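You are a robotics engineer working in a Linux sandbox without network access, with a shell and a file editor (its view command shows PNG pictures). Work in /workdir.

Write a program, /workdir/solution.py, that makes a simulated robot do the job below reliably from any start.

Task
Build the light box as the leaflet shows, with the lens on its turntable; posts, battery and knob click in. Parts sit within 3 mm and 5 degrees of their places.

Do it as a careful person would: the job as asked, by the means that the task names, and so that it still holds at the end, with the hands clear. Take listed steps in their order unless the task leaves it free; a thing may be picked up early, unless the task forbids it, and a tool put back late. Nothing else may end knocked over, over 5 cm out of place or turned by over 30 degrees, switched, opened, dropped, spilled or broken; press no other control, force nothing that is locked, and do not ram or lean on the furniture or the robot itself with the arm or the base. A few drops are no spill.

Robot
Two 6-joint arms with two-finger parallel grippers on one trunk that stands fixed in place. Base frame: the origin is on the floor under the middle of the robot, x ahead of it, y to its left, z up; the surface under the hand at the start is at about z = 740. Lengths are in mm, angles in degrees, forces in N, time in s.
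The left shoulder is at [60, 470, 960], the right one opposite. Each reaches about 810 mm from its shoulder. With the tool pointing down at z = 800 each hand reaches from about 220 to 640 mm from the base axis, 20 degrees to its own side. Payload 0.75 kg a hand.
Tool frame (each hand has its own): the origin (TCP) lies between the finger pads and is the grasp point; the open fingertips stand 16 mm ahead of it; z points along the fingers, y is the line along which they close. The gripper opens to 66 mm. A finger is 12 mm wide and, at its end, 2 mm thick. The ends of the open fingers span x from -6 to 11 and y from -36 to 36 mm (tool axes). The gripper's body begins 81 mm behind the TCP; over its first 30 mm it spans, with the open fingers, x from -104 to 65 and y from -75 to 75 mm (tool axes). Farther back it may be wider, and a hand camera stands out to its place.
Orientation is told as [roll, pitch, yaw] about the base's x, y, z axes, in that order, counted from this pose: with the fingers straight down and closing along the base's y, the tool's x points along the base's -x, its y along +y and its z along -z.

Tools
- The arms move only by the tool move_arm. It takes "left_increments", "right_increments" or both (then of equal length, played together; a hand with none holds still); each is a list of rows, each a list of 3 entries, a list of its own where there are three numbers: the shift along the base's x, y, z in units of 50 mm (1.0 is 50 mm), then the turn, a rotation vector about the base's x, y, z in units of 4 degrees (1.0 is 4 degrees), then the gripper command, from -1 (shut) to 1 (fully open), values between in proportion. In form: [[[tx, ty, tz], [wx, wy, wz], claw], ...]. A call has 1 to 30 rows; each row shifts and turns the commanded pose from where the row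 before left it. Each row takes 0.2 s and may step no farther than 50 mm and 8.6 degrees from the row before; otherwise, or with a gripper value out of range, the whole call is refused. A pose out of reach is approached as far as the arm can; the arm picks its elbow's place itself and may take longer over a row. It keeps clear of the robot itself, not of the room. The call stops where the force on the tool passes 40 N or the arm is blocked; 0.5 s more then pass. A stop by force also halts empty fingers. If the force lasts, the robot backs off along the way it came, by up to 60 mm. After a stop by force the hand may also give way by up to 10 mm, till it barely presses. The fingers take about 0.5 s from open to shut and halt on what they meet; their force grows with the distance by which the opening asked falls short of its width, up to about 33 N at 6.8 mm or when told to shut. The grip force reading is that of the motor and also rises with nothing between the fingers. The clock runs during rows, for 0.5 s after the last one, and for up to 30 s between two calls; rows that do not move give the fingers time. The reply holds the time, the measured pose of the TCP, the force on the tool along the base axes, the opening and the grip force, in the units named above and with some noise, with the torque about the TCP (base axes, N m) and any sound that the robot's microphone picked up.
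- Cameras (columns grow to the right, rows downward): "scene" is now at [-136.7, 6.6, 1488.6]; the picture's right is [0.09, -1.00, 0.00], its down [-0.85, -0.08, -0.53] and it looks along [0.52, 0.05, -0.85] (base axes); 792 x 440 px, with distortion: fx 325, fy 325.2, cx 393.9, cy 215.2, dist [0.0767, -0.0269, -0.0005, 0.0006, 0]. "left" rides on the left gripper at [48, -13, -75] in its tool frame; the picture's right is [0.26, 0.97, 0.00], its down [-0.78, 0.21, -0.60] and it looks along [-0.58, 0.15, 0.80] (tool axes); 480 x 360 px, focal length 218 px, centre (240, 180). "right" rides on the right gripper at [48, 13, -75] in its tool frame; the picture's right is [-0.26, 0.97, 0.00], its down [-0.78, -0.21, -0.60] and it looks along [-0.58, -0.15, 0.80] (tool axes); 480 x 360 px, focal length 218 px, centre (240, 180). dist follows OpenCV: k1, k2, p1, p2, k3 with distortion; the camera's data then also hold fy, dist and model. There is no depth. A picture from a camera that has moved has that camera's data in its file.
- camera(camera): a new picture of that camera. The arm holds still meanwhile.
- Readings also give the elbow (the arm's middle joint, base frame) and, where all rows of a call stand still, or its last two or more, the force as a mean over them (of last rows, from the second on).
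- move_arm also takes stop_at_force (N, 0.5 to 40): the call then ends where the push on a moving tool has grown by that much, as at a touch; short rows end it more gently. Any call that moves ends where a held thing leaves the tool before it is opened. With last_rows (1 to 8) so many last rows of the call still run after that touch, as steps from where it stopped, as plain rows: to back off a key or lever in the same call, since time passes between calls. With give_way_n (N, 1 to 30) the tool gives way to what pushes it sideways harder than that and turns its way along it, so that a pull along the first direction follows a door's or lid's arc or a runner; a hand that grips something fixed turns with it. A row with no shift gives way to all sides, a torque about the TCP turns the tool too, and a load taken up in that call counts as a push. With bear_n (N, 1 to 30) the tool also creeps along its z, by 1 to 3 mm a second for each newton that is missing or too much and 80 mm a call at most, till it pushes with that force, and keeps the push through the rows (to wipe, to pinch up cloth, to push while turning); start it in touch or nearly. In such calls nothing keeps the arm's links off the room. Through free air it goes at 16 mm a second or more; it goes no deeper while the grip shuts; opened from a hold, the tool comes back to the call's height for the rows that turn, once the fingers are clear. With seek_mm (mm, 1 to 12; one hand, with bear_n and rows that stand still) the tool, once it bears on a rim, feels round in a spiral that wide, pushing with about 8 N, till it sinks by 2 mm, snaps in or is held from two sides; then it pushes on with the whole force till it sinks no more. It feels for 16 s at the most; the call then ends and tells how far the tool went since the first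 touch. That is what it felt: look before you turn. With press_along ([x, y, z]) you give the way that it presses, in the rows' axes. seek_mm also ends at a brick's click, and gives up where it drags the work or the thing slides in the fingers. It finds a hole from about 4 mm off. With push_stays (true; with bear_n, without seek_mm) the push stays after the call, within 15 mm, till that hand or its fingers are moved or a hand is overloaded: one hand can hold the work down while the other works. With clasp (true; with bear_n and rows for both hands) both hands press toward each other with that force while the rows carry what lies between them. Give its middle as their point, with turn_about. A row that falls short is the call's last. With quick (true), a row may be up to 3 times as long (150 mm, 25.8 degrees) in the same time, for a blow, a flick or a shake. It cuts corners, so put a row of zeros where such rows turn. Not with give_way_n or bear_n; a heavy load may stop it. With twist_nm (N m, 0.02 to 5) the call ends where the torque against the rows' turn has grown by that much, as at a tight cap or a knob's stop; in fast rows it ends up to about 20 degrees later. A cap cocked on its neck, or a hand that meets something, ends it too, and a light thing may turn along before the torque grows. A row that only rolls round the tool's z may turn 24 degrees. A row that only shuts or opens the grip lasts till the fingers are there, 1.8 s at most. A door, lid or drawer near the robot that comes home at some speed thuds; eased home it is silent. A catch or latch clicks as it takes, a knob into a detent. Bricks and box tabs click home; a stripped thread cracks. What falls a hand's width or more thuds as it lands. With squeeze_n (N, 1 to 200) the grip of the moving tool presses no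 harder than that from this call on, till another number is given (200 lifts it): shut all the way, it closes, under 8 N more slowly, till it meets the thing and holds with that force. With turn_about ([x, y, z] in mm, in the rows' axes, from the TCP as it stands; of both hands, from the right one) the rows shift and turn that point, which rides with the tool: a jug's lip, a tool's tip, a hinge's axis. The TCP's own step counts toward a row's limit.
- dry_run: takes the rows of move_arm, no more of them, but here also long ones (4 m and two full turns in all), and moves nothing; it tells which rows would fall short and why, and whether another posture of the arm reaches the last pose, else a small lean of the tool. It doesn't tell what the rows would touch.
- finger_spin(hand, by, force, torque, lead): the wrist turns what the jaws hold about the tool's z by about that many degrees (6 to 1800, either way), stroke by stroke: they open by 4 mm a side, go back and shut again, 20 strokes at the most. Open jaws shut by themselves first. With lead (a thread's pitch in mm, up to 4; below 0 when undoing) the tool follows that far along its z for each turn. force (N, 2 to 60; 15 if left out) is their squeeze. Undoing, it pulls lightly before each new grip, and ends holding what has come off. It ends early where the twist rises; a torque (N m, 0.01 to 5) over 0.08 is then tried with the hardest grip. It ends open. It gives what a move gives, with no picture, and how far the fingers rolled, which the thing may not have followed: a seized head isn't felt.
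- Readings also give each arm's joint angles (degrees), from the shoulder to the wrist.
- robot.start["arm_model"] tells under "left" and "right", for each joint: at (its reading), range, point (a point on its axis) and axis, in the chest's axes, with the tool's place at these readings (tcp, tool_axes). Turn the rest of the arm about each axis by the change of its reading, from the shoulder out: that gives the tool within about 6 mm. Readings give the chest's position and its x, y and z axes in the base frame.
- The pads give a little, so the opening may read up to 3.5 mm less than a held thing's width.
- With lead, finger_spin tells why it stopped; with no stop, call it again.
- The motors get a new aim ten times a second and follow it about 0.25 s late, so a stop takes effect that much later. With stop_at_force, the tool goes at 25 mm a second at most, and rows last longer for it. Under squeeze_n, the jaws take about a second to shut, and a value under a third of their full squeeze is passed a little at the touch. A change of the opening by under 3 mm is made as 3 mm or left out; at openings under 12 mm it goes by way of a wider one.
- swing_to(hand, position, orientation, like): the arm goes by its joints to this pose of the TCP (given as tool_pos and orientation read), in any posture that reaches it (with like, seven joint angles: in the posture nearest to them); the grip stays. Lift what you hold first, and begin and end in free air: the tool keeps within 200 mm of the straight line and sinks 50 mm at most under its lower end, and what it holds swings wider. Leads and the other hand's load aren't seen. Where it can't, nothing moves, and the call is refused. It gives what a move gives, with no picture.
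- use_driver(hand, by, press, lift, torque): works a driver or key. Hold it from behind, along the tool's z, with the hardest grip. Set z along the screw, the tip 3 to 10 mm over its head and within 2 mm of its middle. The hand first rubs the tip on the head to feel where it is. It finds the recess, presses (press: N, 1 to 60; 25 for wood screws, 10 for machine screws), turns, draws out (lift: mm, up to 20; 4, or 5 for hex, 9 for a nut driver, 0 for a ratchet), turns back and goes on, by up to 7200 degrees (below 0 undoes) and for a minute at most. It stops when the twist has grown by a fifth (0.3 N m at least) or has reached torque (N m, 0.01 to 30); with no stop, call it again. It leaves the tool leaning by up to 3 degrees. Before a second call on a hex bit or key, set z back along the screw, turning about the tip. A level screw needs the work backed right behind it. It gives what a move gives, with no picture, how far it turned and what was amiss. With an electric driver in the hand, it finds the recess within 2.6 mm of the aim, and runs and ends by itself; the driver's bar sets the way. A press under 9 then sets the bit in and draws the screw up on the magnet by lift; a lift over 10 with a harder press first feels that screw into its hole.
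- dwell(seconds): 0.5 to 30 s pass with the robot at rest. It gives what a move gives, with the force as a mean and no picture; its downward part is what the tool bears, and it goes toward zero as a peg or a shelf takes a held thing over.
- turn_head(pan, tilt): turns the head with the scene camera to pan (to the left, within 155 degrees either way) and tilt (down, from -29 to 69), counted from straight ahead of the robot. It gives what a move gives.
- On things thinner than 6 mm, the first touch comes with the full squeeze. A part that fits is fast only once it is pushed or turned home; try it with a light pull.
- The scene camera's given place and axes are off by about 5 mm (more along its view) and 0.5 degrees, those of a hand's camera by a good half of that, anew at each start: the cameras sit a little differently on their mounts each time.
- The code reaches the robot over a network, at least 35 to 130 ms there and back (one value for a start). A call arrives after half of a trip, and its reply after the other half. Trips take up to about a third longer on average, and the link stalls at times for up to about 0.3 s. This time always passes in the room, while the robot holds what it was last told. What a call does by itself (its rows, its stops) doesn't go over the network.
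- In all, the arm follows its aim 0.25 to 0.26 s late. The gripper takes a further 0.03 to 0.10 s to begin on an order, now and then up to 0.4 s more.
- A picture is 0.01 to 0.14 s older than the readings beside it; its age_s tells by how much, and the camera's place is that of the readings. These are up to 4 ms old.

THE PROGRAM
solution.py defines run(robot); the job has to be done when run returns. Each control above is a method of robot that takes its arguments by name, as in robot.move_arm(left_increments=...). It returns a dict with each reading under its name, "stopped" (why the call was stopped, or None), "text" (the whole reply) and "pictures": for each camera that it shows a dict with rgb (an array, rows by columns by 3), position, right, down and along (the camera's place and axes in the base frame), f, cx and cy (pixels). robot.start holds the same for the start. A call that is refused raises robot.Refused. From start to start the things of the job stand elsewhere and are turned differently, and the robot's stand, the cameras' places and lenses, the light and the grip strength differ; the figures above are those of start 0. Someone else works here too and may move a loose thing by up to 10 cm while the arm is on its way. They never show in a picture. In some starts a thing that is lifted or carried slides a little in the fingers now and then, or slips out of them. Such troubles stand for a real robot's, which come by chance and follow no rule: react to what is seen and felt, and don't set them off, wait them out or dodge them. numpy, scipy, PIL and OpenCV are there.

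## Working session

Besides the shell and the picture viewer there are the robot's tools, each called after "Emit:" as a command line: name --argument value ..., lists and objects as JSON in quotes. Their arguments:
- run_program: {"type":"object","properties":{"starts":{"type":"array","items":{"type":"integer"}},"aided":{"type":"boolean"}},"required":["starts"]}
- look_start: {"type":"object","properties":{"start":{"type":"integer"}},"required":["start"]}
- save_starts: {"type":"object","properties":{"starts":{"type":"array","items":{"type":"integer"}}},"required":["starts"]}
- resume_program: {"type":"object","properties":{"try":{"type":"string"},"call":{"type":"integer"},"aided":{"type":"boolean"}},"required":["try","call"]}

Start 0 reads:
t: 0.0
left_tool_pos: [364.1, 205.0, 1043.0]
left_orientation: [0.6, 0.6, -0.1]
left_contact_force: [-1.0, -0.2, -0.3]
left_torque: [0.01, 0.0, -0.01]
left_finger_gap: 66.0
left_grip_force: 0.1
left_joint angles: [41.1, 9.1, 0.0, 81.6, 0.0, 90.1, 40.9]
left_elbow: [140.0, 400.0, 1246.9]
right_tool_pos: [331.0, -121.0, 1017.3]
right_orientation: [-0.7, 0.5, 0.2]
right_contact_force: [-0.5, -0.8, 0.0]
right_torque: [0.05, 0.0, 0.02]
right_finger_gap: 66.0
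right_grip_force: 0.1
right_joint angles: [52.2, 17.1, 0.0, 75.3, 0.0, 88.5, 52.0]
right_elbow: [149.0, -355.0, 1229.0]
chest position: [-0.1, 0.1, 959.9]
chest axes: [[1.0, 0.0, 0.0], [0.0, 1.0, 0.0], [0.0, 0.0, 1.0]]
head pan, tilt: [5.4, 58.2]
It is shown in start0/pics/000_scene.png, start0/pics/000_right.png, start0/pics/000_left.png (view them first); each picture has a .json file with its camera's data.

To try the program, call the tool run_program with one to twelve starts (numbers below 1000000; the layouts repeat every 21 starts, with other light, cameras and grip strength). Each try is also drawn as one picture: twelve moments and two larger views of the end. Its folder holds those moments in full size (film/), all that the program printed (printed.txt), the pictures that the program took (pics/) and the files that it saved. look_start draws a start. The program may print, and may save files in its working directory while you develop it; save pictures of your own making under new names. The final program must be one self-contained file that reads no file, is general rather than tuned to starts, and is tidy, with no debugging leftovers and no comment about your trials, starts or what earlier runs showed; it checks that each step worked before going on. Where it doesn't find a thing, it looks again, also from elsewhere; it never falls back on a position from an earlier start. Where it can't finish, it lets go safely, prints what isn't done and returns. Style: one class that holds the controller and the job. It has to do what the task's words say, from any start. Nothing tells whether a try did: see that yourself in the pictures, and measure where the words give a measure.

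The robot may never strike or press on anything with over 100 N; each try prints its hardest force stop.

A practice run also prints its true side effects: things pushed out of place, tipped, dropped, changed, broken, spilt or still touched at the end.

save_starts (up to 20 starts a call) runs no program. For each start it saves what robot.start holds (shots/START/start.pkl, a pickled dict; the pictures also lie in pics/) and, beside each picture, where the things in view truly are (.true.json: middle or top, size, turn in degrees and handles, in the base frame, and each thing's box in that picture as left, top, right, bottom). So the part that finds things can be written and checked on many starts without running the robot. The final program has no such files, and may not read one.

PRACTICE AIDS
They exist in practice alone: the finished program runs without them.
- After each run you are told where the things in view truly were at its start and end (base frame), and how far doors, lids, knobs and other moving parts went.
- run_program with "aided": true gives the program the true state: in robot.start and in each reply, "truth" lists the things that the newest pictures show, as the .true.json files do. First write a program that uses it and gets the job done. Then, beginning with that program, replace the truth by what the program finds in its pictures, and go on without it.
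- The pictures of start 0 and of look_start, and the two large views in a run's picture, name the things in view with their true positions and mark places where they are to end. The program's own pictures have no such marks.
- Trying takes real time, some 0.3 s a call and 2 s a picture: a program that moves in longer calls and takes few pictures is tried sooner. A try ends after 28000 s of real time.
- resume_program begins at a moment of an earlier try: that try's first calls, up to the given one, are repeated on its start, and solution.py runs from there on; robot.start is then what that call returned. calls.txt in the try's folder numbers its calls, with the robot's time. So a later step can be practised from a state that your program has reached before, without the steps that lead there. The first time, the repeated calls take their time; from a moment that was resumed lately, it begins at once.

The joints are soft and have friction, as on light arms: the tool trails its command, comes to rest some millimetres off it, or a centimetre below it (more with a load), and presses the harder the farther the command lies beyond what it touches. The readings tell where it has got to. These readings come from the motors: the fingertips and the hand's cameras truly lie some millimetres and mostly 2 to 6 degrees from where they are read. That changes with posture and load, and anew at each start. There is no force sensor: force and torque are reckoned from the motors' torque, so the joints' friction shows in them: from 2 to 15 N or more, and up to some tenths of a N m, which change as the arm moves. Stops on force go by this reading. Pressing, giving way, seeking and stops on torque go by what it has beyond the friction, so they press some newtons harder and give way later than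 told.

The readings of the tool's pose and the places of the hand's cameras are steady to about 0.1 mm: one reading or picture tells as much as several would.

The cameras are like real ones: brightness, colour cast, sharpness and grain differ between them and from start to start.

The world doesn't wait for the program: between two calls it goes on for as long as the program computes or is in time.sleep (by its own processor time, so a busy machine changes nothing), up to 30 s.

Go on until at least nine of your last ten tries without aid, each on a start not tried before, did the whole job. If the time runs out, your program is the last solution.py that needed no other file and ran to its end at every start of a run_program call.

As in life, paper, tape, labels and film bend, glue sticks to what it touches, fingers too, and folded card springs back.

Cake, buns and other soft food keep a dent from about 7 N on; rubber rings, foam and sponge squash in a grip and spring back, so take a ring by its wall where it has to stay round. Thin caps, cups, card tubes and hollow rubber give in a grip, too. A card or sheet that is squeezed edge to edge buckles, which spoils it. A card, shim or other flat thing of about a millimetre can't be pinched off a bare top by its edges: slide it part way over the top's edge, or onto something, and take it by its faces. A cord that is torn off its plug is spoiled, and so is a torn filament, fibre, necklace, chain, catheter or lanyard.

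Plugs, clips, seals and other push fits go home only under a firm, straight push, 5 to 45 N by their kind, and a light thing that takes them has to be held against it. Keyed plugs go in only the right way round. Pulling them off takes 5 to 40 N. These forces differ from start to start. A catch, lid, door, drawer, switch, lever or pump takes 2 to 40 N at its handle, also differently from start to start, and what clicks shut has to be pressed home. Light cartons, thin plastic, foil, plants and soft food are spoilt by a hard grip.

```bash
cd /workdir; ls -laR . | head -50; nproc; free -g; python3 -c "import cv2, scipy, numpy; print(cv2.__version__, scipy.__version__, numpy.__version__)"; for f in start0/pics/*.json; do echo $f; cat $f; echo; done
```

```text
.:
total 16
drwxr-xr-x  4 agent agent 4096 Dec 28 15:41 .
drwxr-xr-x 22 root  root  4096 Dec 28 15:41 ..
drwxr-xr-x  2 agent agent 4096 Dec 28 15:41 pics
drwxr-xr-x  3 agent agent 4096 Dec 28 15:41 start0

./pics:
total 8
drwxr-xr-x 2 agent agent 4096 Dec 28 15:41 .
drwxr-xr-x 4 agent agent 4096 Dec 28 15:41 ..

./start0:
total 12
drwxr-xr-x 3 agent agent 4096 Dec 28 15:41 .
drwxr-xr-x 4 agent agent 4096 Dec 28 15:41 ..
drwxr-xr-x 2 agent agent 4096 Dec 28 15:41 pics

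./start0/pics:
total 1036
drwxr-xr-x 2 agent agent   4096 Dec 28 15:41 .
drwxr-xr-x 3 agent agent   4096 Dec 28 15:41 ..
-rw-r--r-- 1 agent agent    196 Jan  1  1970 000_left.json
-rw-r--r-- 1 agent agent 245834 Jan  1  1970 000_left.png
-rw-r--r-- 1 agent agent    198 Jan  1  1970 000_right.json
-rw-r--r-- 1 agent agent 262180 Jan  1  1970 000_right.png
-rw-r--r-- 1 agent agent    274 Jan  1  1970 000_scene.json
-rw-r--r-- 1 agent agent 523741 Jan  1  1970 000_scene.png
2
               total        used        free      shared  buff/cache   available
Mem:               3           0           3           0           0           3
Swap:              0           0           0
4.12.0 1.16.1 2.3.5
start0/pics/000_left.json
{"position": [316.5, 191.9, 1117.8], "right": [-0.2553, 0.9668, 0.0131], "down": [0.7822, 0.1986, 0.5906], "along": [0.5684, 0.1609, -0.8069], "f": 217.8, "cx": 240.0, "cy": 180.0, "age_s": 0.045}
start0/pics/000_right.json
{"position": [282.7, -107.1, 1092.0], "right": [0.2511, 0.9679, -0.0133], "down": [0.7813, -0.1946, 0.593], "along": [0.5714, -0.1593, -0.8051], "f": 217.8, "cx": 240.0, "cy": 180.0, "age_s": 0.021}
start0/pics/000_scene.json
{"position": [-136.7, 6.6, 1488.6], "right": [0.0938, -0.9956, 0.0], "down": [-0.8462, -0.0797, -0.5269], "along": [0.5246, 0.0494, -0.8499], "f": 325.0, "cx": 393.9, "cy": 215.2, "fy": 325.2, "dist": [0.0767, -0.0269, -0.0005, 0.0006, 0], "model": "radial", "age_s": 0.015}
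```

View /workdir/start0/pics/000_scene.png

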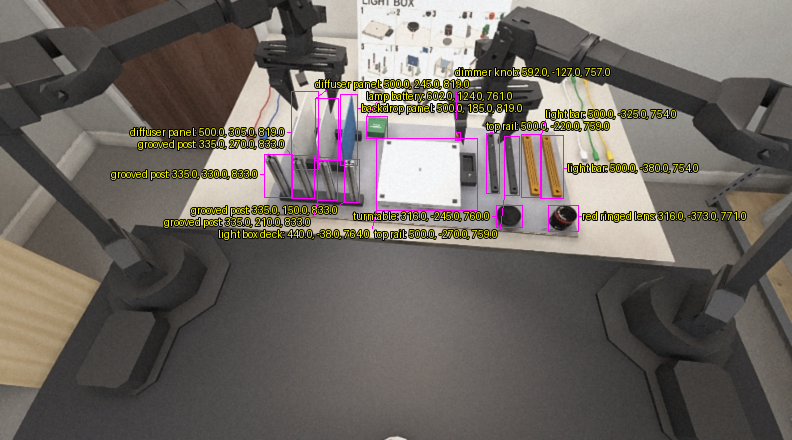

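View /workdir/start0/pics/000_right.png

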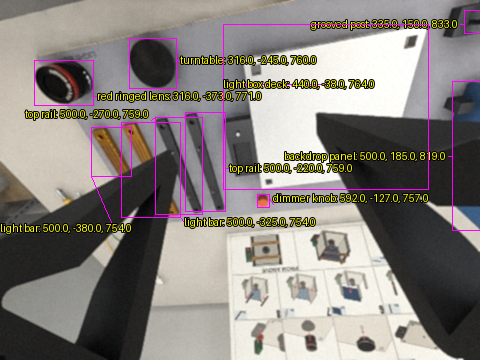

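View /workdir/start0/pics/000_left.png

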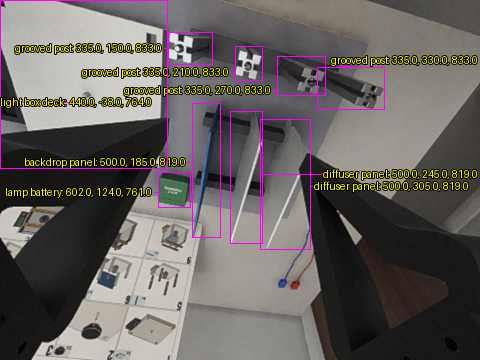

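Emit:
save_starts --starts '[0,1,2,3,4,5,6,7,8,9,10,11,12,13,14,15,16,17,18,19]'

```text
shots/0: start.pkl, pics/000_scene.true.json, pics/000_right.true.json, pics/000_left.true.json
shots/1: start.pkl, pics/000_scene.true.json, pics/000_right.true.json, pics/000_left.true.json
shots/2: start.pkl, pics/000_scene.true.json, pics/000_right.true.json, pics/000_left.true.json
shots/3: start.pkl, pics/000_scene.true.json, pics/000_right.true.json, pics/000_left.true.json
shots/4: start.pkl, pics/000_scene.true.json, pics/000_right.true.json, pics/000_left.true.json
shots/5: start.pkl, pics/000_scene.true.json, pics/000_right.true.json, pics/000_left.true.json
shots/6: start.pkl, pics/000_scene.true.json, pics/000_right.true.json, pics/000_left.true.json
shots/7: start.pkl, pics/000_scene.true.json, pics/000_right.true.json, pics/000_left.true.json
shots/8: start.pkl, pics/000_scene.true.json, pics/000_right.true.json, pics/000_left.true.json
shots/9: start.pkl, pics/000_scene.true.json, pics/000_right.true.json, pics/000_left.true.json
shots/10: start.pkl, pics/000_scene.true.json, pics/000_right.true.json, pics/000_left.true.json
shots/11: start.pkl, pics/000_scene.true.json, pics/000_right.true.json, pics/000_left.true.json
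shots/12: start.pkl, pics/000_scene.true.json, pics/000_right.true.json, pics/000_left.true.json
shots/13: start.pkl, pics/000_scene.true.json, pics/000_right.true.json, pics/000_left.true.json
shots/14: start.pkl, pics/000_scene.true.json, pics/000_right.true.json, pics/000_left.true.json
shots/15: start.pkl, pics/000_scene.true.json, pics/000_right.true.json, pics/000_left.true.json
shots/16: start.pkl, pics/000_scene.true.json, pics/000_right.true.json, pics/000_left.true.json
shots/17: start.pkl, pics/000_scene.true.json, pics/000_right.true.json, pics/000_left.true.json
shots/18: start.pkl, pics/000_scene.true.json, pics/000_right.true.json, pics/000_left.true.json
shots/19: start.pkl, pics/000_scene.true.json, pics/000_right.true.json, pics/000_left.true.json
```

Emit:
look_start --start 1

```text
t: 0.0
left_tool_pos: [408.2, 206.4, 994.7]
left_orientation: [0.6, 0.8, -0.2]
left_contact_force: [0.0, 0.0, 0.0]
left_torque: [0.05, 0.0, -0.01]
left_finger_gap: 65.9
left_grip_force: 0.1
left_joint angles: [37.2, 16.6, 0.0, 80.4, 0.0, 84.1, 36.9]
left_elbow: [174.1, 384.2, 1230.9]
right_tool_pos: [325.2, -136.4, 1011.4]
right_orientation: [-0.6, 0.6, 0.3]
right_contact_force: [-0.2, 0.5, -0.7]
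right_torque: [0.01, 0.01, 0.02]
right_finger_gap: 65.9
right_grip_force: 0.0
right_joint angles: [51.5, 13.9, 0.0, 81.0, 0.1, 85.9, 51.1]
right_elbow: [140.9, -367.8, 1237.1]
chest position: [-0.1, 0.1, 960.0]
chest axes: [[1.0, 0.0, 0.0], [0.0, 1.0, 0.0], [0.0, 0.0, 1.0]]
head pan, tilt: [3.7, 51.1]
pictures: runs/002_start1/pics/000_scene.png, runs/002_start1/pics/000_right.png, runs/002_start1/pics/000_left.png
```

```bash
cd /workdir; ls shots/0 shots/0/pics runs/*; cat shots/0/pics/000_scene.true.json; echo; python3 -c "
import pickle
s=pickle.load(open('shots/0/start.pkl','rb'))
for k,v in s.items():
    if k=='pictures':
        for c,p in v.items(): print(c,{a:(b if a!='rgb' else b.shape) for a,b in p.items()})
    else: print(k,':',v)
"
```

```text
runs/002_start1:
pics

shots/0:
pics
start.pkl

shots/0/pics:
000_left.json
000_left.png
000_left.true.json
000_right.json
000_right.png
000_right.true.json
000_scene.json
000_scene.png
000_scene.true.json
{"time_s": 0.0, "things": [{"name": "backdrop panel", "centre": [500.0, 185.0, 819.0], "size": [178.0, 3.0, 137.0], "yaw": 0.0, "tilt": 0, "foot_top_z": [751.0, 888.0], "box": [340, 94, 357, 165]}, {"name": "diffuser panel", "centre": [500.0, 245.0, 819.0], "size": [178.0, 3.0, 137.0], "yaw": 0.0, "tilt": 0, "foot_top_z": [751.0, 888.0], "box": [315, 98, 338, 160]}, {"name": "diffuser panel", "centre": [500.0, 305.0, 819.0], "size": [178.0, 3.0, 137.0], "yaw": 0.0, "tilt": 0, "foot_top_z": [751.0, 888.0], "box": [291, 91, 318, 169]}, {"name": "turntable", "centre": [316.0, -245.0, 760.0], "size": [58.0, 58.0, 24.0], "yaw": -123.0, "tilt": 0, "foot_top_z": [748.0, 772.0], "box": [496, 205, 522, 227]}, {"name": "red ringed lens", "centre": [316.0, -373.0, 771.0], "size": [49.0, 49.0, 46.0], "yaw": -4.0, "tilt": 0,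 "foot_top_z": [748.0, 794.0], "box": [548, 205, 578, 231]}, {"name": "top rail", "centre": [500.0, -220.0, 759.0], "size": [18.0, 212.0, 23.0], "yaw": -90.0, "tilt": 0, "foot_top_z": [748.0, 771.0], "box": [486, 133, 499, 193]}, {"name": "light bar", "centre": [500.0, -325.0, 754.0], "size": [214.0, 22.0, 13.0], "yaw": 0.0, "tilt": 0, "foot_top_z": [748.0, 761.0], "box": [521, 134, 541, 197]}, {"name": "top rail", "centre": [500.0, -270.0, 759.0], "size": [18.0, 212.0, 23.0], "yaw": -90.0, "tilt": 0, "foot_top_z": [748.0, 771.0], "box": [504, 136, 519, 195]}, {"name": "light bar", "centre": [500.0, -380.0, 754.0], "size": [214.0, 22.0, 13.0], "yaw": 0.0, "tilt": 0, "foot_top_z": [748.0, 761.0], "box": [540, 135, 563, 198]}, {"name": "grooved post", "centre": [335.0, 150.0, 833.0], "size": [20.0, 20.0, 167.0], "yaw": -90.0, "tilt": 0, "foot_top_z": [750.0, 917.0], "box": [344, 159, 359, 202]}, {"name": "grooved post", "centre": [335.0, 210.0, 833.0], "size": [20.0, 20.0, 167.0], "yaw": -90.0, "tilt": 0, "foot_top_z": [750.0, 917.0], "box": [317, 157, 337, 200]}, {"name": "grooved post", "centre": [335.0, 270.0, 833.0], "size": [20.0, 20.0, 167.0], "yaw": -90.0, "tilt": 0, "foot_top_z": [750.0, 917.0], "box": [291, 155, 314, 198]}, {"name": "grooved post", "centre": [335.0, 330.0, 833.0], "size": [20.0, 20.0, 167.0], "yaw": -90.0, "tilt": 0, "foot_top_z": [750.0, 917.0], "box": [264, 154, 292, 197]}, {"name": "lamp battery", "centre": [602.0, 124.0, 761.0], "size": [26.0, 56.0, 64.0], "yaw": 178.0, "tilt": 90, "foot_top_z": [748.0, 774.0], "box": [366, 116, 387, 138]}, {"name": "dimmer knob", "centre": [592.0, -127.0, 757.0], "size": [22.0, 22.0, 18.0], "yaw": 3.0, "tilt": 0, "foot_top_z": [748.0, 766.0], "box": [455, 132, 460, 140]}, {"name": "light box deck", "centre":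 [440.0, -38.0, 764.0], "size": [265.0, 220.0, 33.0], "yaw": -90.0, "tilt": 0, "foot_top_z": [748.0, 781.0], "box": [376, 138, 477, 210]}]}
stopped : None
text : t: 0.0
left_tool_pos: [364.1, 205.0, 1043.0]
left_orientation: [0.6, 0.6, -0.1]
left_contact_force: [-1.0, -0.2, -0.3]
left_torque: [0.01, 0.0, -0.01]
left_finger_gap: 66.0
left_grip_force: 0.1
left_joint angles: [41.1, 9.1, 0.0, 81.6, 0.0, 90.1, 40.9]
left_elbow: [140.0, 400.0, 1246.9]
right_tool_pos: [331.0, -121.0, 1017.3]
right_orientation: [-0.7, 0.5, 0.2]
right_contact_force: [-0.5, -0.8, 0.0]
right_torque: [0.05, 0.0, 0.02]
right_finger_gap: 66.0
right_grip_force: 0.1
right_joint angles: [52.2, 17.1, 0.0, 75.3, 0.0, 88.5, 52.0]
right_elbow: [149.0, -355.0, 1229.0]
chest position: [-0.1, 0.1, 959.9]
chest axes: [[1.0, 0.0, 0.0], [0.0, 1.0, 0.0], [0.0, 0.0, 1.0]]
head pan, tilt: [5.4, 58.2]
t : 0.0
left_tool_pos : [364.1, 205.0, 1043.0]
left_orientation : [0.6, 0.6, -0.1]
left_contact_force : [-1.0, -0.2, -0.3]
left_torque : [0.01, 0.0, -0.01]
left_finger_gap : 66.0
left_grip_force : 0.1
left_joint angles : [41.1, 9.1, 0.0, 81.6, 0.0, 90.1, 40.9]
left_elbow : [140.0, 400.0, 1246.9]
right_tool_pos : [331.0, -121.0, 1017.3]
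right_orientation : [-0.7, 0.5, 0.2]
right_contact_force : [-0.5, -0.8, 0.0]
right_torque : [0.05, 0.0, 0.02]
right_finger_gap : 66.0
right_grip_force : 0.1
right_joint angles : [52.2, 17.1, 0.0, 75.3, 0.0, 88.5, 52.0]
right_elbow : [149.0, -355.0, 1229.0]
chest position : [-0.1, 0.1, 959.9]
chest axes : [[1.0, 0.0, 0.0], [0.0, 1.0, 0.0], [0.0, 0.0, 1.0]]
head pan, tilt : [5.4, 58.2]
scene {'position': array([-136.7,    6.6, 1488.6]), 'right': array([ 0.0938, -0.9956,  0.    ]), 'down': array([-0.8462, -0.0797, -0.5269]), 'along': array([ 0.5246,  0.0494, -0.8499]), 'f': 325.0, 'cx': 393.9, 'cy': 215.2, 'fy': 325.2, 'dist': array([ 0.0767, -0.0269, -0.0005,  0.0006,  0.    ]), 'model': 'radial', 'age_s': 0.015, 'rgb': (440, 792, 3)}
right {'position': array([ 282.7, -107.1, 1092. ]), 'right': array([ 0.2511,  0.9679, -0.0133]), 'down': array([ 0.7813, -0.1946,  0.593 ]), 'along': array([ 0.5714, -0.1593, -0.8051]), 'f': 217.8, 'cx': 240.0, 'cy': 180.0, 'age_s': 0.021, 'rgb': (360, 480, 3)}
left {'position': array([ 316.5,  191.9, 1117.8]), 'right': array([-0.2553,  0.9668,  0.0131]), 'down': array([0.7822, 0.1986, 0.5906]), 'along': array([ 0.5684,  0.1609, -0.8069]), 'f': 217.8, 'cx': 240.0, 'cy': 180.0, 'age_s': 0.045, 'rgb': (360, 480, 3)}
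arm_model : {'left': {'at': [41.07, 9.15, 0.0, 81.62, 0.0, 90.14, 40.89], 'range': [[-175.0, 175.0], [-104.0, 70.0], [0.0, 0.0], [2.0, 178.0], [-175.0, 175.0], [-105.0, 126.0], [-175.0, 175.0]], 'point': [[60.0, 470.0, -48.0], [60.0, 470.0, 0.0], [60.0, 470.0, 0.0], [140.3, 400.0, 286.7], [291.0, 268.6, 284.0], [366.4, 202.9, 282.7], [365.2, 204.0, 178.0]], 'axis': [[0.0, 0.0, -1.0], [0.657, 0.7539, 0.0], [0.0, 0.0, 0.0], [0.657, 0.7539, 0.0], [-0.7538, 0.657, 0.0134], [0.657, 0.7539, 0.0001], [0.0119, -0.0104, 0.9999]], 'slides': [False, False, False, False, False, False, False], 'tcp': [364.1, 205.0, 83.0], 'tool_axes': [[-0.9999, 0.0024, 0.0111], [0.0025, 0.9999, 0.0104], [-0.0111, 0.0104, -0.9999]]}, 'right': {'at': [52.19, 17.08, 0.0, 75.29, 0.0, 88.49, 51.96], 'range': [[-175.0, 175.0], [-104.0, 70.0], [0.0, 0.0], [2.0, 178.0], [-175.0, 175.0], [-105.0, 126.0], [-175.0, 175.0]], 'point': [[60.0, -470.0, -48.1], [60.0, -470.0, 0.0], [60.0, -470.0, 0.0], [148.9, -355.4, 269.3], [271.4, -197.5, 261.0], [332.7, -118.6, 256.8], [331.7, -119.8, 152.1]], 'axis': [[0.0, 0.0, 1.0], [-0.79, 0.6131, 0.0], [0.0, 0.0, 0.0], [-0.79, 0.6131, 0.0], [0.6125, 0.7894, -0.0415], [-0.79, 0.6131, 0.0], [-0.0093, -0.012, -0.9999]], 'slides': [False, False, False, False, False, False, False], 'tcp': [330.9, -121.0, 57.1], 'tool_axes': [[-1.0, -0.0031, 0.0085], [-0.0032, 0.9999, -0.0119], [-0.0085, -0.012, -0.9999]]}}
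```

View /workdir/runs/002_start1/pics/000_scene.png

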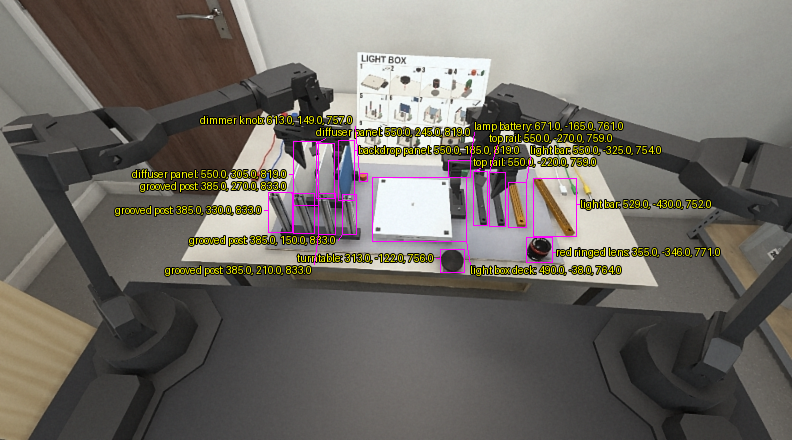

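```bash
cd /workdir; python3 -c "
import json,pickle
for s in range(20):
    th={}
    for c in ['scene','left','right']:
        d=json.load(open(f'shots/{s}/pics/000_{c}.true.json'))
        for t in d['things']:
            th[(t['name'],tuple(t['centre']))]=t
    st=pickle.load(open(f'shots/{s}/start.pkl','rb'))
    print('START',s,len(th), st['chest position'], st['head pan, tilt'], st['left_tool_pos'],st['right_tool_pos'], st['arm_model']['left']['point'][1])
    for k in sorted(th):
        t=th[k]; print('   ',t['name'],t['centre'],t['size'],t['yaw'],t['tilt'],t['foot_top_z'], {a:b for a,b in t.items() if a not in ('name','centre','size','yaw','tilt','foot_top_z','box')} or '')
" > truths.txt; head -110 truths.txt
```

```text
START 0 16 [-0.1, 0.1, 959.9] [5.4, 58.2] [364.1, 205.0, 1043.0] [331.0, -121.0, 1017.3] [60.0, 470.0, 0.0]
    backdrop panel [500.0, 185.0, 819.0] [178.0, 3.0, 137.0] 0.0 0 [751.0, 888.0] 
    diffuser panel [500.0, 245.0, 819.0] [178.0, 3.0, 137.0] 0.0 0 [751.0, 888.0] 
    diffuser panel [500.0, 305.0, 819.0] [178.0, 3.0, 137.0] 0.0 0 [751.0, 888.0] 
    dimmer knob [592.0, -127.0, 757.0] [22.0, 22.0, 18.0] 3.0 0 [748.0, 766.0] 
    grooved post [335.0, 150.0, 833.0] [20.0, 20.0, 167.0] -90.0 0 [750.0, 917.0] 
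    grooved post [335.0, 210.0, 833.0] [20.0, 20.0, 167.0] -90.0 0 [750.0, 917.0] 
    grooved post [335.0, 270.0, 833.0] [20.0, 20.0, 167.0] -90.0 0 [750.0, 917.0] 
    grooved post [335.0, 330.0, 833.0] [20.0, 20.0, 167.0] -90.0 0 [750.0, 917.0] 
    lamp battery [602.0, 124.0, 761.0] [26.0, 56.0, 64.0] 178.0 90 [748.0, 774.0] 
    light bar [500.0, -380.0, 754.0] [214.0, 22.0, 13.0] 0.0 0 [748.0, 761.0] 
    light bar [500.0, -325.0, 754.0] [214.0, 22.0, 13.0] 0.0 0 [748.0, 761.0] 
    light box deck [440.0, -38.0, 764.0] [265.0, 220.0, 33.0] -90.0 0 [748.0, 781.0] 
    red ringed lens [316.0, -373.0, 771.0] [49.0, 49.0, 46.0] -4.0 0 [748.0, 794.0] 
    top rail [500.0, -270.0, 759.0] [18.0, 212.0, 23.0] -90.0 0 [748.0, 771.0] 
    top rail [500.0, -220.0, 759.0] [18.0, 212.0, 23.0] -90.0 0 [748.0, 771.0] 
    turntable [316.0, -245.0, 760.0] [58.0, 58.0, 24.0] -123.0 0 [748.0, 772.0] 
START 1 16 [-0.1, 0.1, 960.0] [3.7, 51.1] [408.2, 206.4, 994.7] [325.2, -136.4, 1011.4] [60.0, 470.0, 0.0]
    backdrop panel [550.0, 185.0, 819.0] [178.0, 3.0, 137.0] 0.0 0 [751.0, 888.0] 
    diffuser panel [550.0, 245.0, 819.0] [178.0, 3.0, 137.0] 0.0 0 [751.0, 888.0] 
    diffuser panel [550.0, 305.0, 819.0] [178.0, 3.0, 137.0] 0.0 0 [751.0, 888.0] 
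    dimmer knob [613.0, 149.0, 757.0] [22.0, 22.0, 18.0] 41.0 0 [748.0, 766.0] 
    grooved post [385.0, 150.0, 833.0] [20.0, 20.0, 167.0] -90.0 0 [750.0, 917.0] 
    grooved post [385.0, 210.0, 833.0] [20.0, 20.0, 167.0] -90.0 0 [750.0, 917.0] 
    grooved post [385.0, 270.0, 833.0] [20.0, 20.0, 167.0] -90.0 0 [750.0, 917.0] 
    grooved post [385.0, 330.0, 833.0] [20.0, 20.0, 167.0] -90.0 0 [750.0, 917.0] 
    lamp battery [671.0, -165.0, 761.0] [26.0, 56.0, 64.0] 55.0 90 [748.0, 774.0] 
    light bar [529.0, -430.0, 752.0] [214.0, 22.0, 13.0] 13.0 9 [740.0, 764.0] 
    light bar [550.0, -325.0, 754.0] [214.0, 22.0, 13.0] 0.0 0 [748.0, 761.0] 
    light box deck [490.0, -38.0, 764.0] [265.0, 220.0, 33.0] -90.0 0 [748.0, 781.0] 
    red ringed lens [355.0, -346.0, 771.0] [49.0, 49.0, 46.0] -68.0 0 [748.0, 794.0] 
    top rail [550.0, -270.0, 759.0] [18.0, 212.0, 23.0] -90.0 0 [748.0, 771.0] 
    top rail [550.0, -220.0, 759.0] [18.0, 212.0, 23.0] -90.0 0 [748.0, 771.0] 
    turntable [313.0, -122.0, 756.0] [58.0, 58.0, 24.0] -176.0 14 [737.0, 775.0] 
START 2 16 [-0.0, -0.0, 960.1] [9.9, 44.8] [329.6, 126.4, 1027.9] [440.2, -286.4, 1023.7] [60.0, 470.0, 0.0]
    backdrop panel [550.0, 135.0, 819.0] [178.0, 3.0, 137.0] 0.0 0 [751.0, 888.0] 
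    diffuser panel [550.0, 195.0, 819.0] [178.0, 3.0, 137.0] 0.0 0 [751.0, 888.0] 
    diffuser panel [550.0, 255.0, 819.0] [178.0, 3.0, 137.0] 0.0 0 [751.0, 888.0] 
    dimmer knob [645.0, 48.0, 757.0] [22.0, 22.0, 18.0] -162.0 0 [748.0, 766.0] 
    grooved post [385.0, 100.0, 833.0] [20.0, 20.0, 167.0] -90.0 0 [750.0, 917.0] 
    grooved post [385.0, 160.0, 833.0] [20.0, 20.0, 167.0] -90.0 0 [750.0, 917.0] 
    grooved post [385.0, 220.0, 833.0] [20.0, 20.0, 167.0] -90.0 0 [750.0, 917.0] 
    grooved post [385.0, 280.0, 833.0] [20.0, 20.0, 167.0] -90.0 0 [750.0, 917.0] 
    lamp battery [644.0, -48.0, 761.0] [26.0, 56.0, 64.0] -18.0 90 [748.0, 774.0] 
    light bar [550.0, -430.0, 754.0] [214.0, 22.0, 13.0] 0.0 0 [748.0, 761.0] 
    light bar [564.0, -389.0, 754.0] [214.0, 22.0, 13.0] 179.0 0 [748.0, 761.0] 
    light box deck [490.0, -88.0, 764.0] [265.0, 220.0, 33.0] -90.0 0 [748.0, 781.0] 
    red ringed lens [365.0, -383.0, 771.0] [49.0, 49.0, 46.0] -2.0 0 [748.0, 794.0] 
    top rail [550.0, -320.0, 759.0] [18.0, 212.0, 23.0] -90.0 0 [748.0, 771.0] 
    top rail [550.0, -270.0, 759.0] [18.0, 212.0, 23.0] -90.0 0 [748.0, 771.0] 
    turntable [320.0, -270.0, 757.0] [58.0, 58.0, 24.0] -148.0 20 [733.0, 782.0] 
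START 3 16 [-0.2, 0.0, 959.8] [-5.7, 48.9] [332.5, 120.0, 1023.7] [412.8, -283.0, 1021.7] [60.0, 470.0, 0.0]
    backdrop panel [550.0, 85.0, 819.0] [178.0, 3.0, 137.0] 0.0 0 [751.0, 888.0] 
    diffuser panel [550.0, 145.0, 819.0] [178.0, 3.0, 137.0] 0.0 0 [751.0, 888.0] 
    diffuser panel [550.0, 205.0, 819.0] [178.0, 3.0, 137.0] 0.0 0 [751.0, 888.0] 
    dimmer knob [670.0, -227.0, 757.0] [22.0, 22.0, 18.0] -121.0 0 [748.0, 766.0] 
    grooved post [385.0, 50.0, 833.0] [20.0, 20.0, 167.0] -90.0 0 [750.0, 917.0] 
    grooved post [385.0, 110.0, 833.0] [20.0, 20.0, 167.0] -90.0 0 [750.0, 917.0] 
    grooved post [385.0, 170.0, 833.0] [20.0, 20.0, 167.0] -90.0 0 [750.0, 917.0] 
    grooved post [385.0, 230.0, 833.0] [20.0, 20.0, 167.0] -90.0 0 [750.0, 917.0] 
    lamp battery [663.0, -154.0, 761.0] [26.0, 56.0, 64.0] -6.0 90 [748.0, 774.0] 
    light bar [550.0, -480.0, 754.0] [214.0, 22.0, 13.0] 0.0 0 [748.0, 761.0] 
    light bar [590.0, -408.0, 754.0] [214.0, 22.0, 13.0] -179.0 0 [748.0, 761.0] 
    light box deck [490.0, -138.0, 764.0] [265.0, 220.0, 33.0] -90.0 0 [748.0, 781.0] 
    red ringed lens [368.0, -445.0, 771.0] [49.0, 49.0, 46.0] 69.0 0 [748.0, 794.0] 
    top rail [550.0, -370.0, 759.0] [18.0, 212.0, 23.0] -90.0 0 [748.0, 771.0] 
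    top rail [550.0, -320.0, 759.0] [18.0, 212.0, 23.0] -90.0 0 [748.0, 771.0] 
    turntable [314.0, -106.0, 756.0] [58.0, 58.0, 24.0] -110.0 15 [735.0, 777.0] 
START 4 16 [-0.1, -0.0, 960.0] [-2.1, 49.3] [370.5, 192.6, 1029.0] [343.3, -77.9, 988.2] [60.0, 470.0, 0.0]
    backdrop panel [550.0, 235.0, 819.0] [178.0, 3.0, 137.0] 0.0 0 [751.0, 888.0] 
    diffuser panel [550.0, 295.0, 819.0] [178.0, 3.0, 137.0] 0.0 0 [751.0, 888.0] 
    diffuser panel [550.0, 355.0, 819.0] [178.0, 3.0, 137.0] 0.0 0 [751.0, 888.0] 
    grooved post [385.0, 200.0, 833.0] [20.0, 20.0, 167.0] -90.0 0 [750.0, 917.0] 
    grooved post [385.0, 260.0, 833.0] [20.0, 20.0, 167.0] -90.0 0 [750.0, 917.0] 
    grooved post [385.0, 320.0, 833.0] [20.0, 20.0, 167.0] -90.0 0 [750.0, 917.0] 
    grooved post [385.0, 380.0, 833.0] [20.0, 20.0, 167.0] -90.0 0 [750.0, 917.0] 
    lamp battery [641.0, 36.0, 761.0] [26.0, 56.0, 64.0] -170.0 90 [748.0, 774.0] 
    light bar [522.0, -276.0, 754.0] [214.0, 22.0, 13.0] 179.0 0 [748.0, 761.0] 
    light bar [610.0, -354.0, 754.0] [214.0, 22.0, 13.0] -177.0 0 [748.0, 761.0] 
    light box deck [490.0, 13.0, 764.0] [265.0, 220.0, 33.0] -90.0 0 [748.0, 781.0] 
    light box work board [510.0, 35.0, 759.0] [800.0, 360.0, 38.0] -90.0 0 [740.0, 778.0] 
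    red ringed lens [396.0, -350.0, 771.0] [49.0, 49.0, 46.0] 37.0 0 [748.0, 794.0] 
    top rail [550.0, -170.0, 759.0] [18.0, 212.0, 23.0] -90.0 0 [748.0, 771.0] 
    top rail [556.0, -207.0, 759.0] [18.0, 212.0, 23.0] 93.0 0 [748.0, 771.0] 
    turntable [315.0, -114.0, 756.0] [58.0, 58.0, 24.0] 103.0 15 [735.0, 777.0] 
START 5 16 [-0.1, -0.2, 960.0] [0.3, 46.9] [362.8, 206.5, 1013.5] [275.2, -84.6, 967.5] [60.0, 470.0, 0.0]
    backdrop panel [500.0, 235.0, 819.0] [178.0, 3.0, 137.0] 0.0 0 [751.0, 888.0] 
    diffuser panel [500.0, 295.0, 819.0] [178.0, 3.0, 137.0] 0.0 0 [751.0, 888.0] 
    diffuser panel [500.0, 355.0, 819.0] [178.0, 3.0, 137.0] 0.0 0 [751.0, 888.0] 
    dimmer knob [589.0, 19.0, 757.0] [22.0, 22.0, 18.0] -51.0 0 [748.0, 766.0] 
    grooved post [335.0, 200.0, 833.0] [20.0, 20.0, 167.0] -90.0 0 [750.0, 917.0] 
    grooved post [335.0, 260.0, 833.0] [20.0, 20.0, 167.0] -90.0 0 [750.0, 917.0] 
    grooved post [335.0, 320.0, 833.0] [20.0, 20.0, 167.0] -90.0 0 [750.0, 917.0] 
    grooved post [335.0, 380.0, 833.0] [20.0, 20.0, 167.0] -90.0 0 [750.0, 917.0] 
    lamp battery [608.0, -83.0, 761.0] [26.0, 56.0, 64.0] -110.0 90 [748.0, 774.0] 
    light bar [500.0, -275.0, 754.0] [214.0, 22.0, 13.0] 0.0 0 [748.0, 761.0] 
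    light bar [518.0, -353.0, 754.0] [214.0, 22.0, 13.0] 19.0 0 [748.0, 761.0] 
    light box deck [440.0, 13.0, 764.0] [265.0, 220.0, 33.0] -90.0 0 [748.0, 781.0] 
    red ringed lens [315.0, -356.0, 771.0] [49.0, 49.0, 46.0] -56.0 0 [748.0, 794.0] 
    top rail [500.0, -220.0, 759.0] [18.0, 212.0, 23.0] -90.0 0 [748.0, 771.0] 
    top rail [500.0, -170.0, 759.0] [18.0, 212.0, 23.0] -90.0 0 [748.0, 771.0] 
    turntable [297.0, -231.0, 760.0] [58.0, 58.0, 24.0] 139.0 0 [748.0, 772.0] 
START 6 16 [-0.0, 0.2, 959.9] [-22.0, 46.6] [339.2, 96.7, 1037.7] [451.8, -353.4, 1040.6] [60.0, 470.0, 0.0]
    backdrop panel [550.0, 85.0, 819.0] [178.0, 3.0, 137.0] 0.0 0 [751.0, 888.0] 
    diffuser panel [550.0, 145.0, 819.0] [178.0, 3.0, 137.0] 0.0 0 [751.0, 888.0] 
    diffuser panel [550.0, 205.0, 819.0] [178.0, 3.0, 137.0] 0.0 0 [751.0, 888.0] 
    dimmer knob [674.0, -80.0, 757.0] [22.0, 22.0, 18.0] 26.0 0 [748.0, 766.0] 
    grooved post [385.0, 50.0, 833.0] [20.0, 20.0, 167.0] -90.0 0 [750.0, 917.0] 
    grooved post [385.0, 110.0, 833.0] [20.0, 20.0, 167.0] -90.0 0 [750.0, 917.0] 
    grooved post [385.0, 170.0, 833.0] [20.0, 20.0, 167.0] -90.0 0 [750.0, 917.0] 
```

```bash
cd /workdir; python3 -c "
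import cv2,numpy as np,pickle
ims=[]
for s in range(20):
    st=pickle.load(open(f'shots/{s}/start.pkl','rb'))
    im=st['pictures']['scene']['rgb'][:330,120:720,::-1].copy()
    cv2.putText(im,str(s),(5,25),0,0.9,(0,255,255),2)
    ims.append(im)
for k in range(2):
    a=ims[k*10:k*10+10]+[ims[0]*0]*2
    cv2.imwrite(f'pics/sheet{k}.png',np.vstack([np.hstack(a[i*3:i*3+3]) for i in range(4)]))
"
```

```text
(no output)
```

View /workdir/pics/sheet0.png

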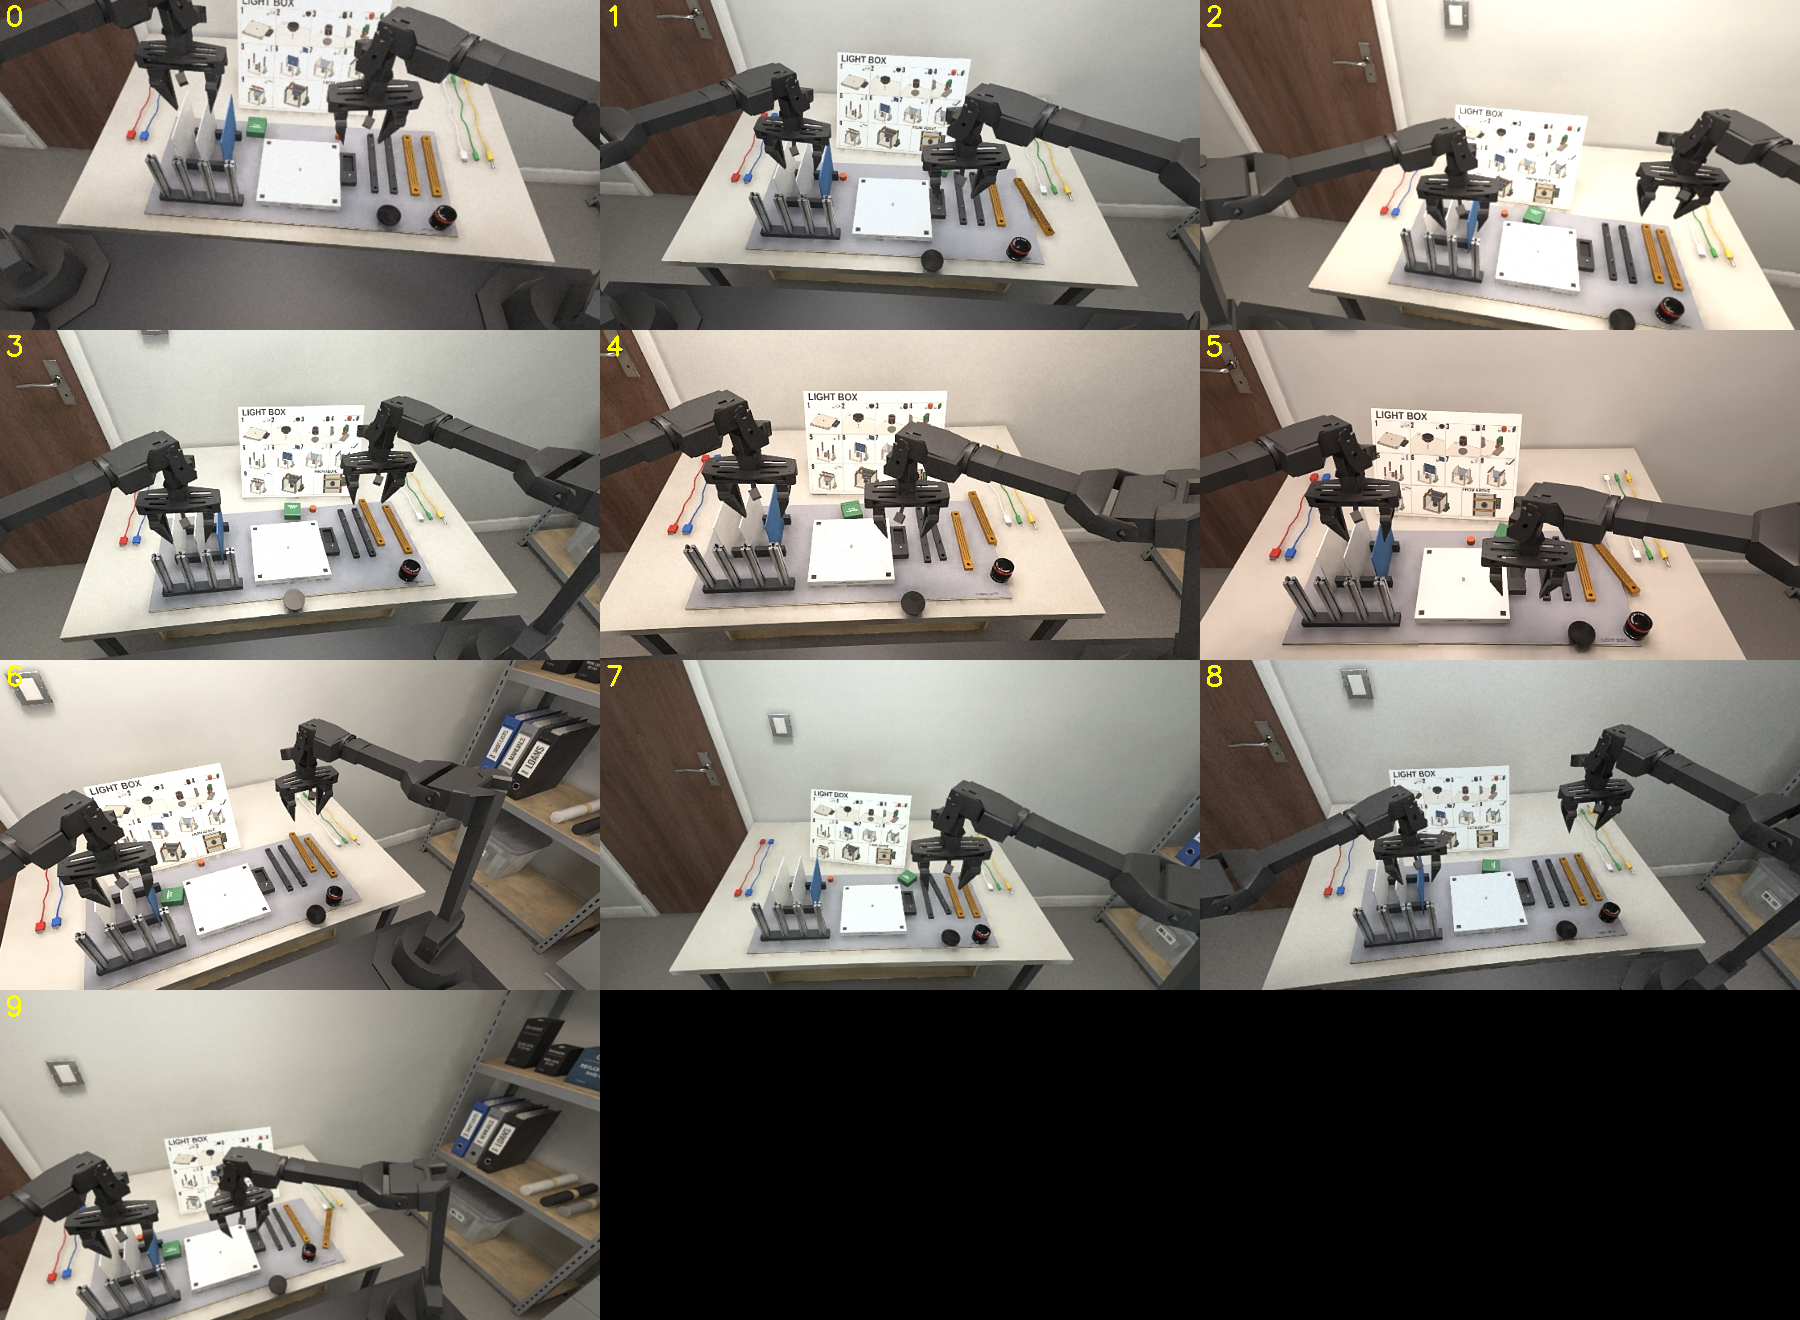

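View /workdir/pics/sheet1.png

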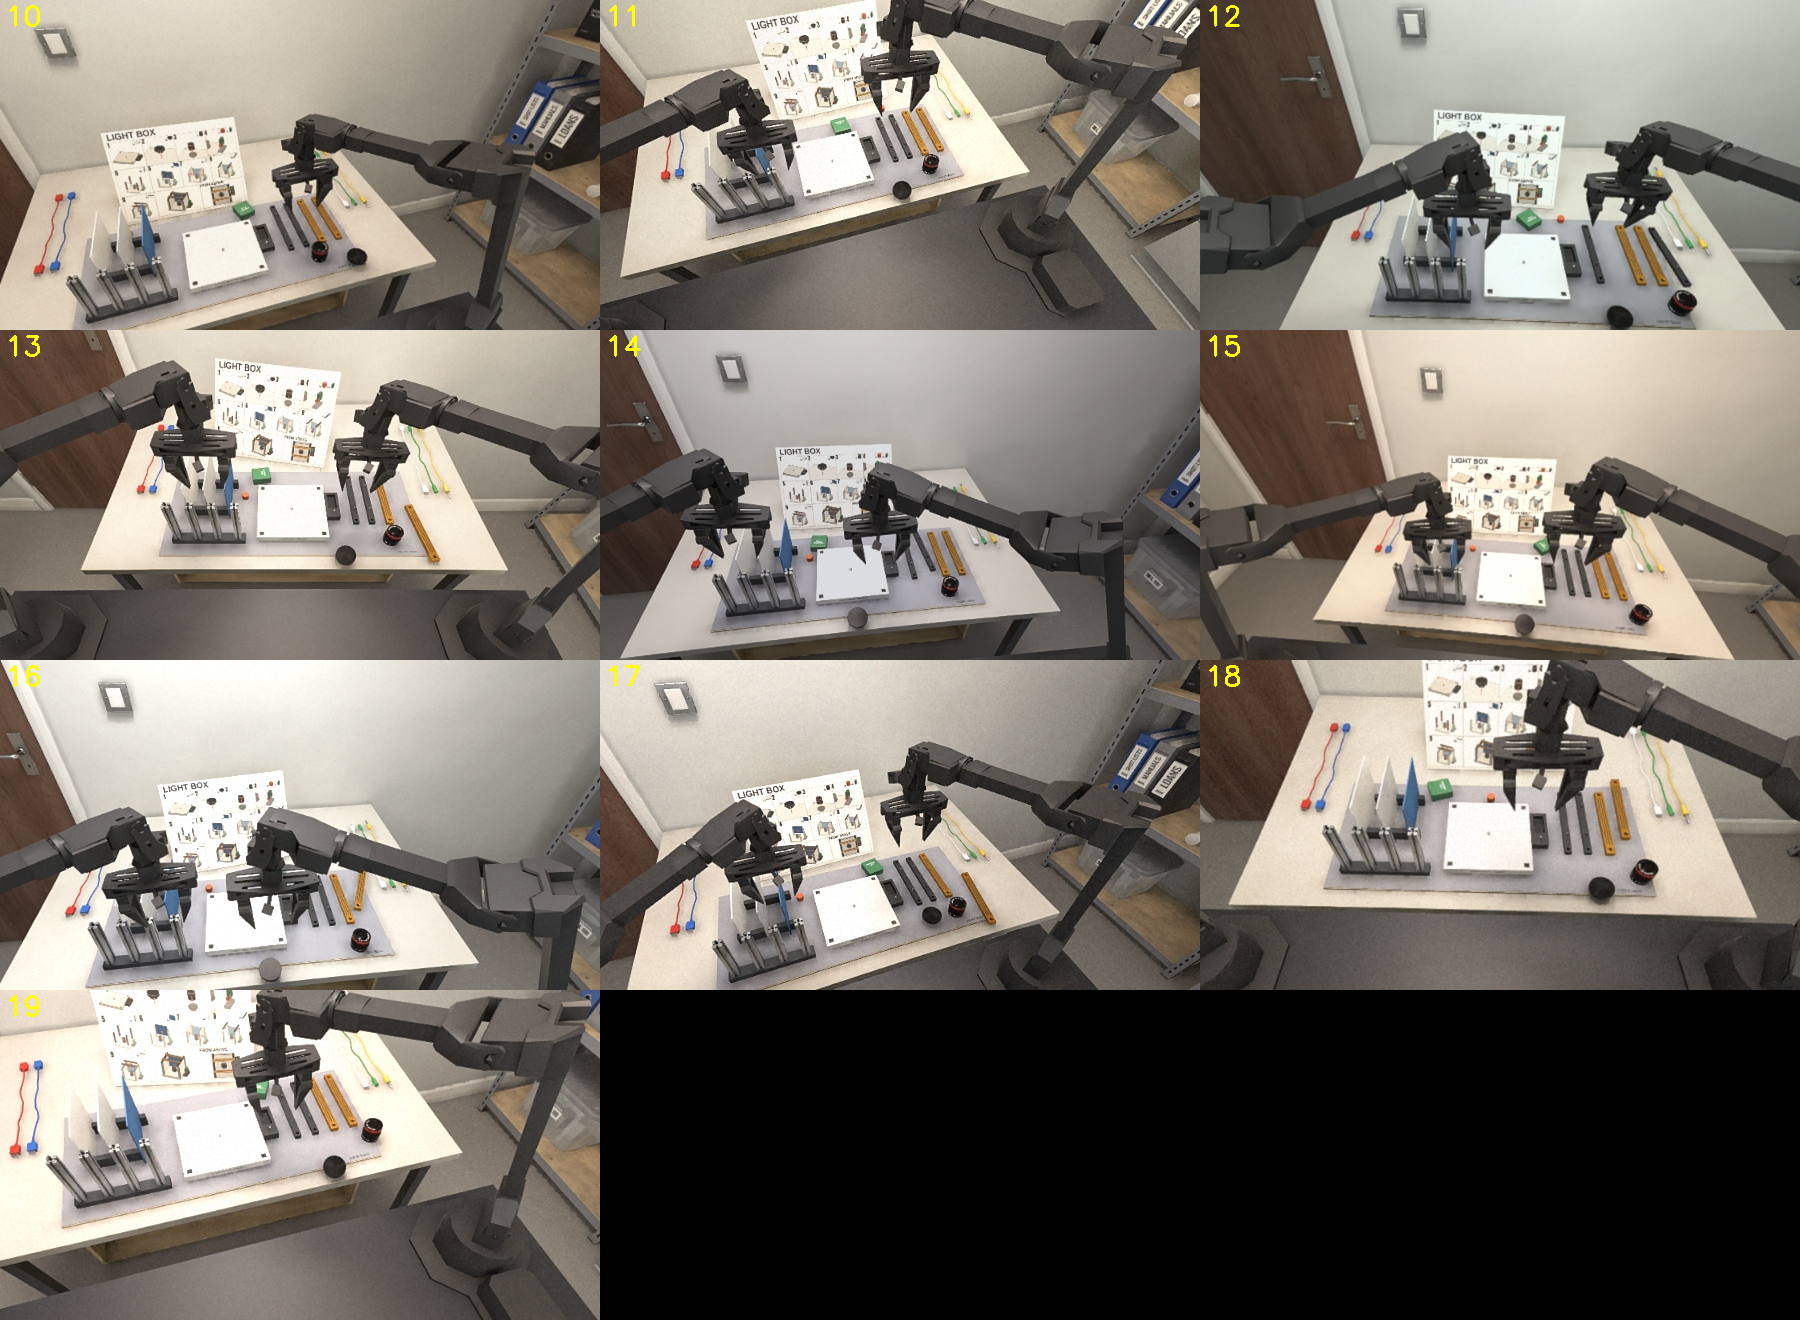

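```bash
cd /workdir; python3 -c "
import json,pickle
for s in range(20):
    th={}
    for c in ['scene','left','right']:
        d=json.load(open(f'shots/{s}/pics/000_{c}.true.json'))
        for t in d['things']:
            th[(t['name'],tuple(t['centre']))]=t
    deck=[t for t in th.values() if t['name']=='light box deck'][0]
    dx,dy=deck['centre'][:2]
    o='%d deck %d,%d y%d |'%(s,dx,dy,deck['yaw'])
    for k in sorted(th):
        t=th[k]; n=t['name']
        if n in('light box deck',): continue
        x,y=t['centre'][0]-dx,t['centre'][1]-dy
        if n=='grooved post' and x==-105 and t['yaw']==-90: continue
        if 'panel' in n and x==60 and t['yaw']==0: continue
        o+=' %s(%d,%d,y%d%s)'%(n.split()[-1][:4],x,y,t['yaw'],',T%d'%t['tilt'] if t['tilt'] not in (0,90) else '')
    print(o)
"
```

```text
0 deck 440,-38 y-90 | knob(152,-89,y3) batt(162,162,y178) bar(60,-342,y0) bar(60,-287,y0) lens(-124,-335,y-4) rail(60,-232,y-90) rail(60,-182,y-90) turn(-124,-207,y-123)
1 deck 490,-38 y-90 | knob(123,187,y41) batt(181,-127,y55) bar(39,-392,y13,T9) bar(60,-287,y0) lens(-135,-308,y-68) rail(60,-232,y-90) rail(60,-182,y-90) turn(-177,-84,y-176,T14)
2 deck 490,-88 y-90 | knob(155,136,y-162) batt(154,40,y-18) bar(60,-342,y0) bar(74,-301,y179) lens(-125,-295,y-2) rail(60,-232,y-90) rail(60,-182,y-90) turn(-170,-182,y-148,T20)
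3 deck 490,-138 y-90 | knob(180,-89,y-121) batt(173,-16,y-6) bar(60,-342,y0) bar(100,-270,y-179) lens(-122,-307,y69) rail(60,-232,y-90) rail(60,-182,y-90) turn(-176,32,y-110,T15)
4 deck 490,13 y-90 | batt(151,23,y-170) bar(32,-289,y179) bar(120,-367,y-177) boar(20,22,y-90) lens(-94,-363,y37) rail(60,-183,y-90) rail(66,-220,y93) turn(-175,-127,y103,T15)
5 deck 440,13 y-90 | knob(149,6,y-51) batt(168,-96,y-110) bar(60,-288,y0) bar(78,-366,y19) lens(-125,-369,y-56) rail(60,-233,y-90) rail(60,-183,y-90) turn(-143,-244,y139)
6 deck 490,-138 y-90 | knob(184,58,y26) batt(64,173,y82) bar(60,-342,y0) bar(109,-296,y-3) lens(-132,-288,y2) rail(60,-232,y-90) rail(60,-182,y-90) turn(-166,-207,y-148,T26)
7 deck 540,-37 y-90 | knob(164,188,y-156) batt(154,-122,y137) bar(60,-343,y0) bar(60,-288,y0) lens(-130,-324,y75) rail(60,-183,y-90) rail(76,-233,y99) turn(-137,-226,y62)Traceback (most recent call last):
  File "<string>", line 9, in <module>
    deck=[t for t in th.values() if t['name']=='light box deck'][0]
         ~~~~~~~~~~~~~~~~~~~~~~~~~~~~~~~~~~~~~~~~~~~~~~~~~~~~~~~^^^
IndexError: list index out of range
```

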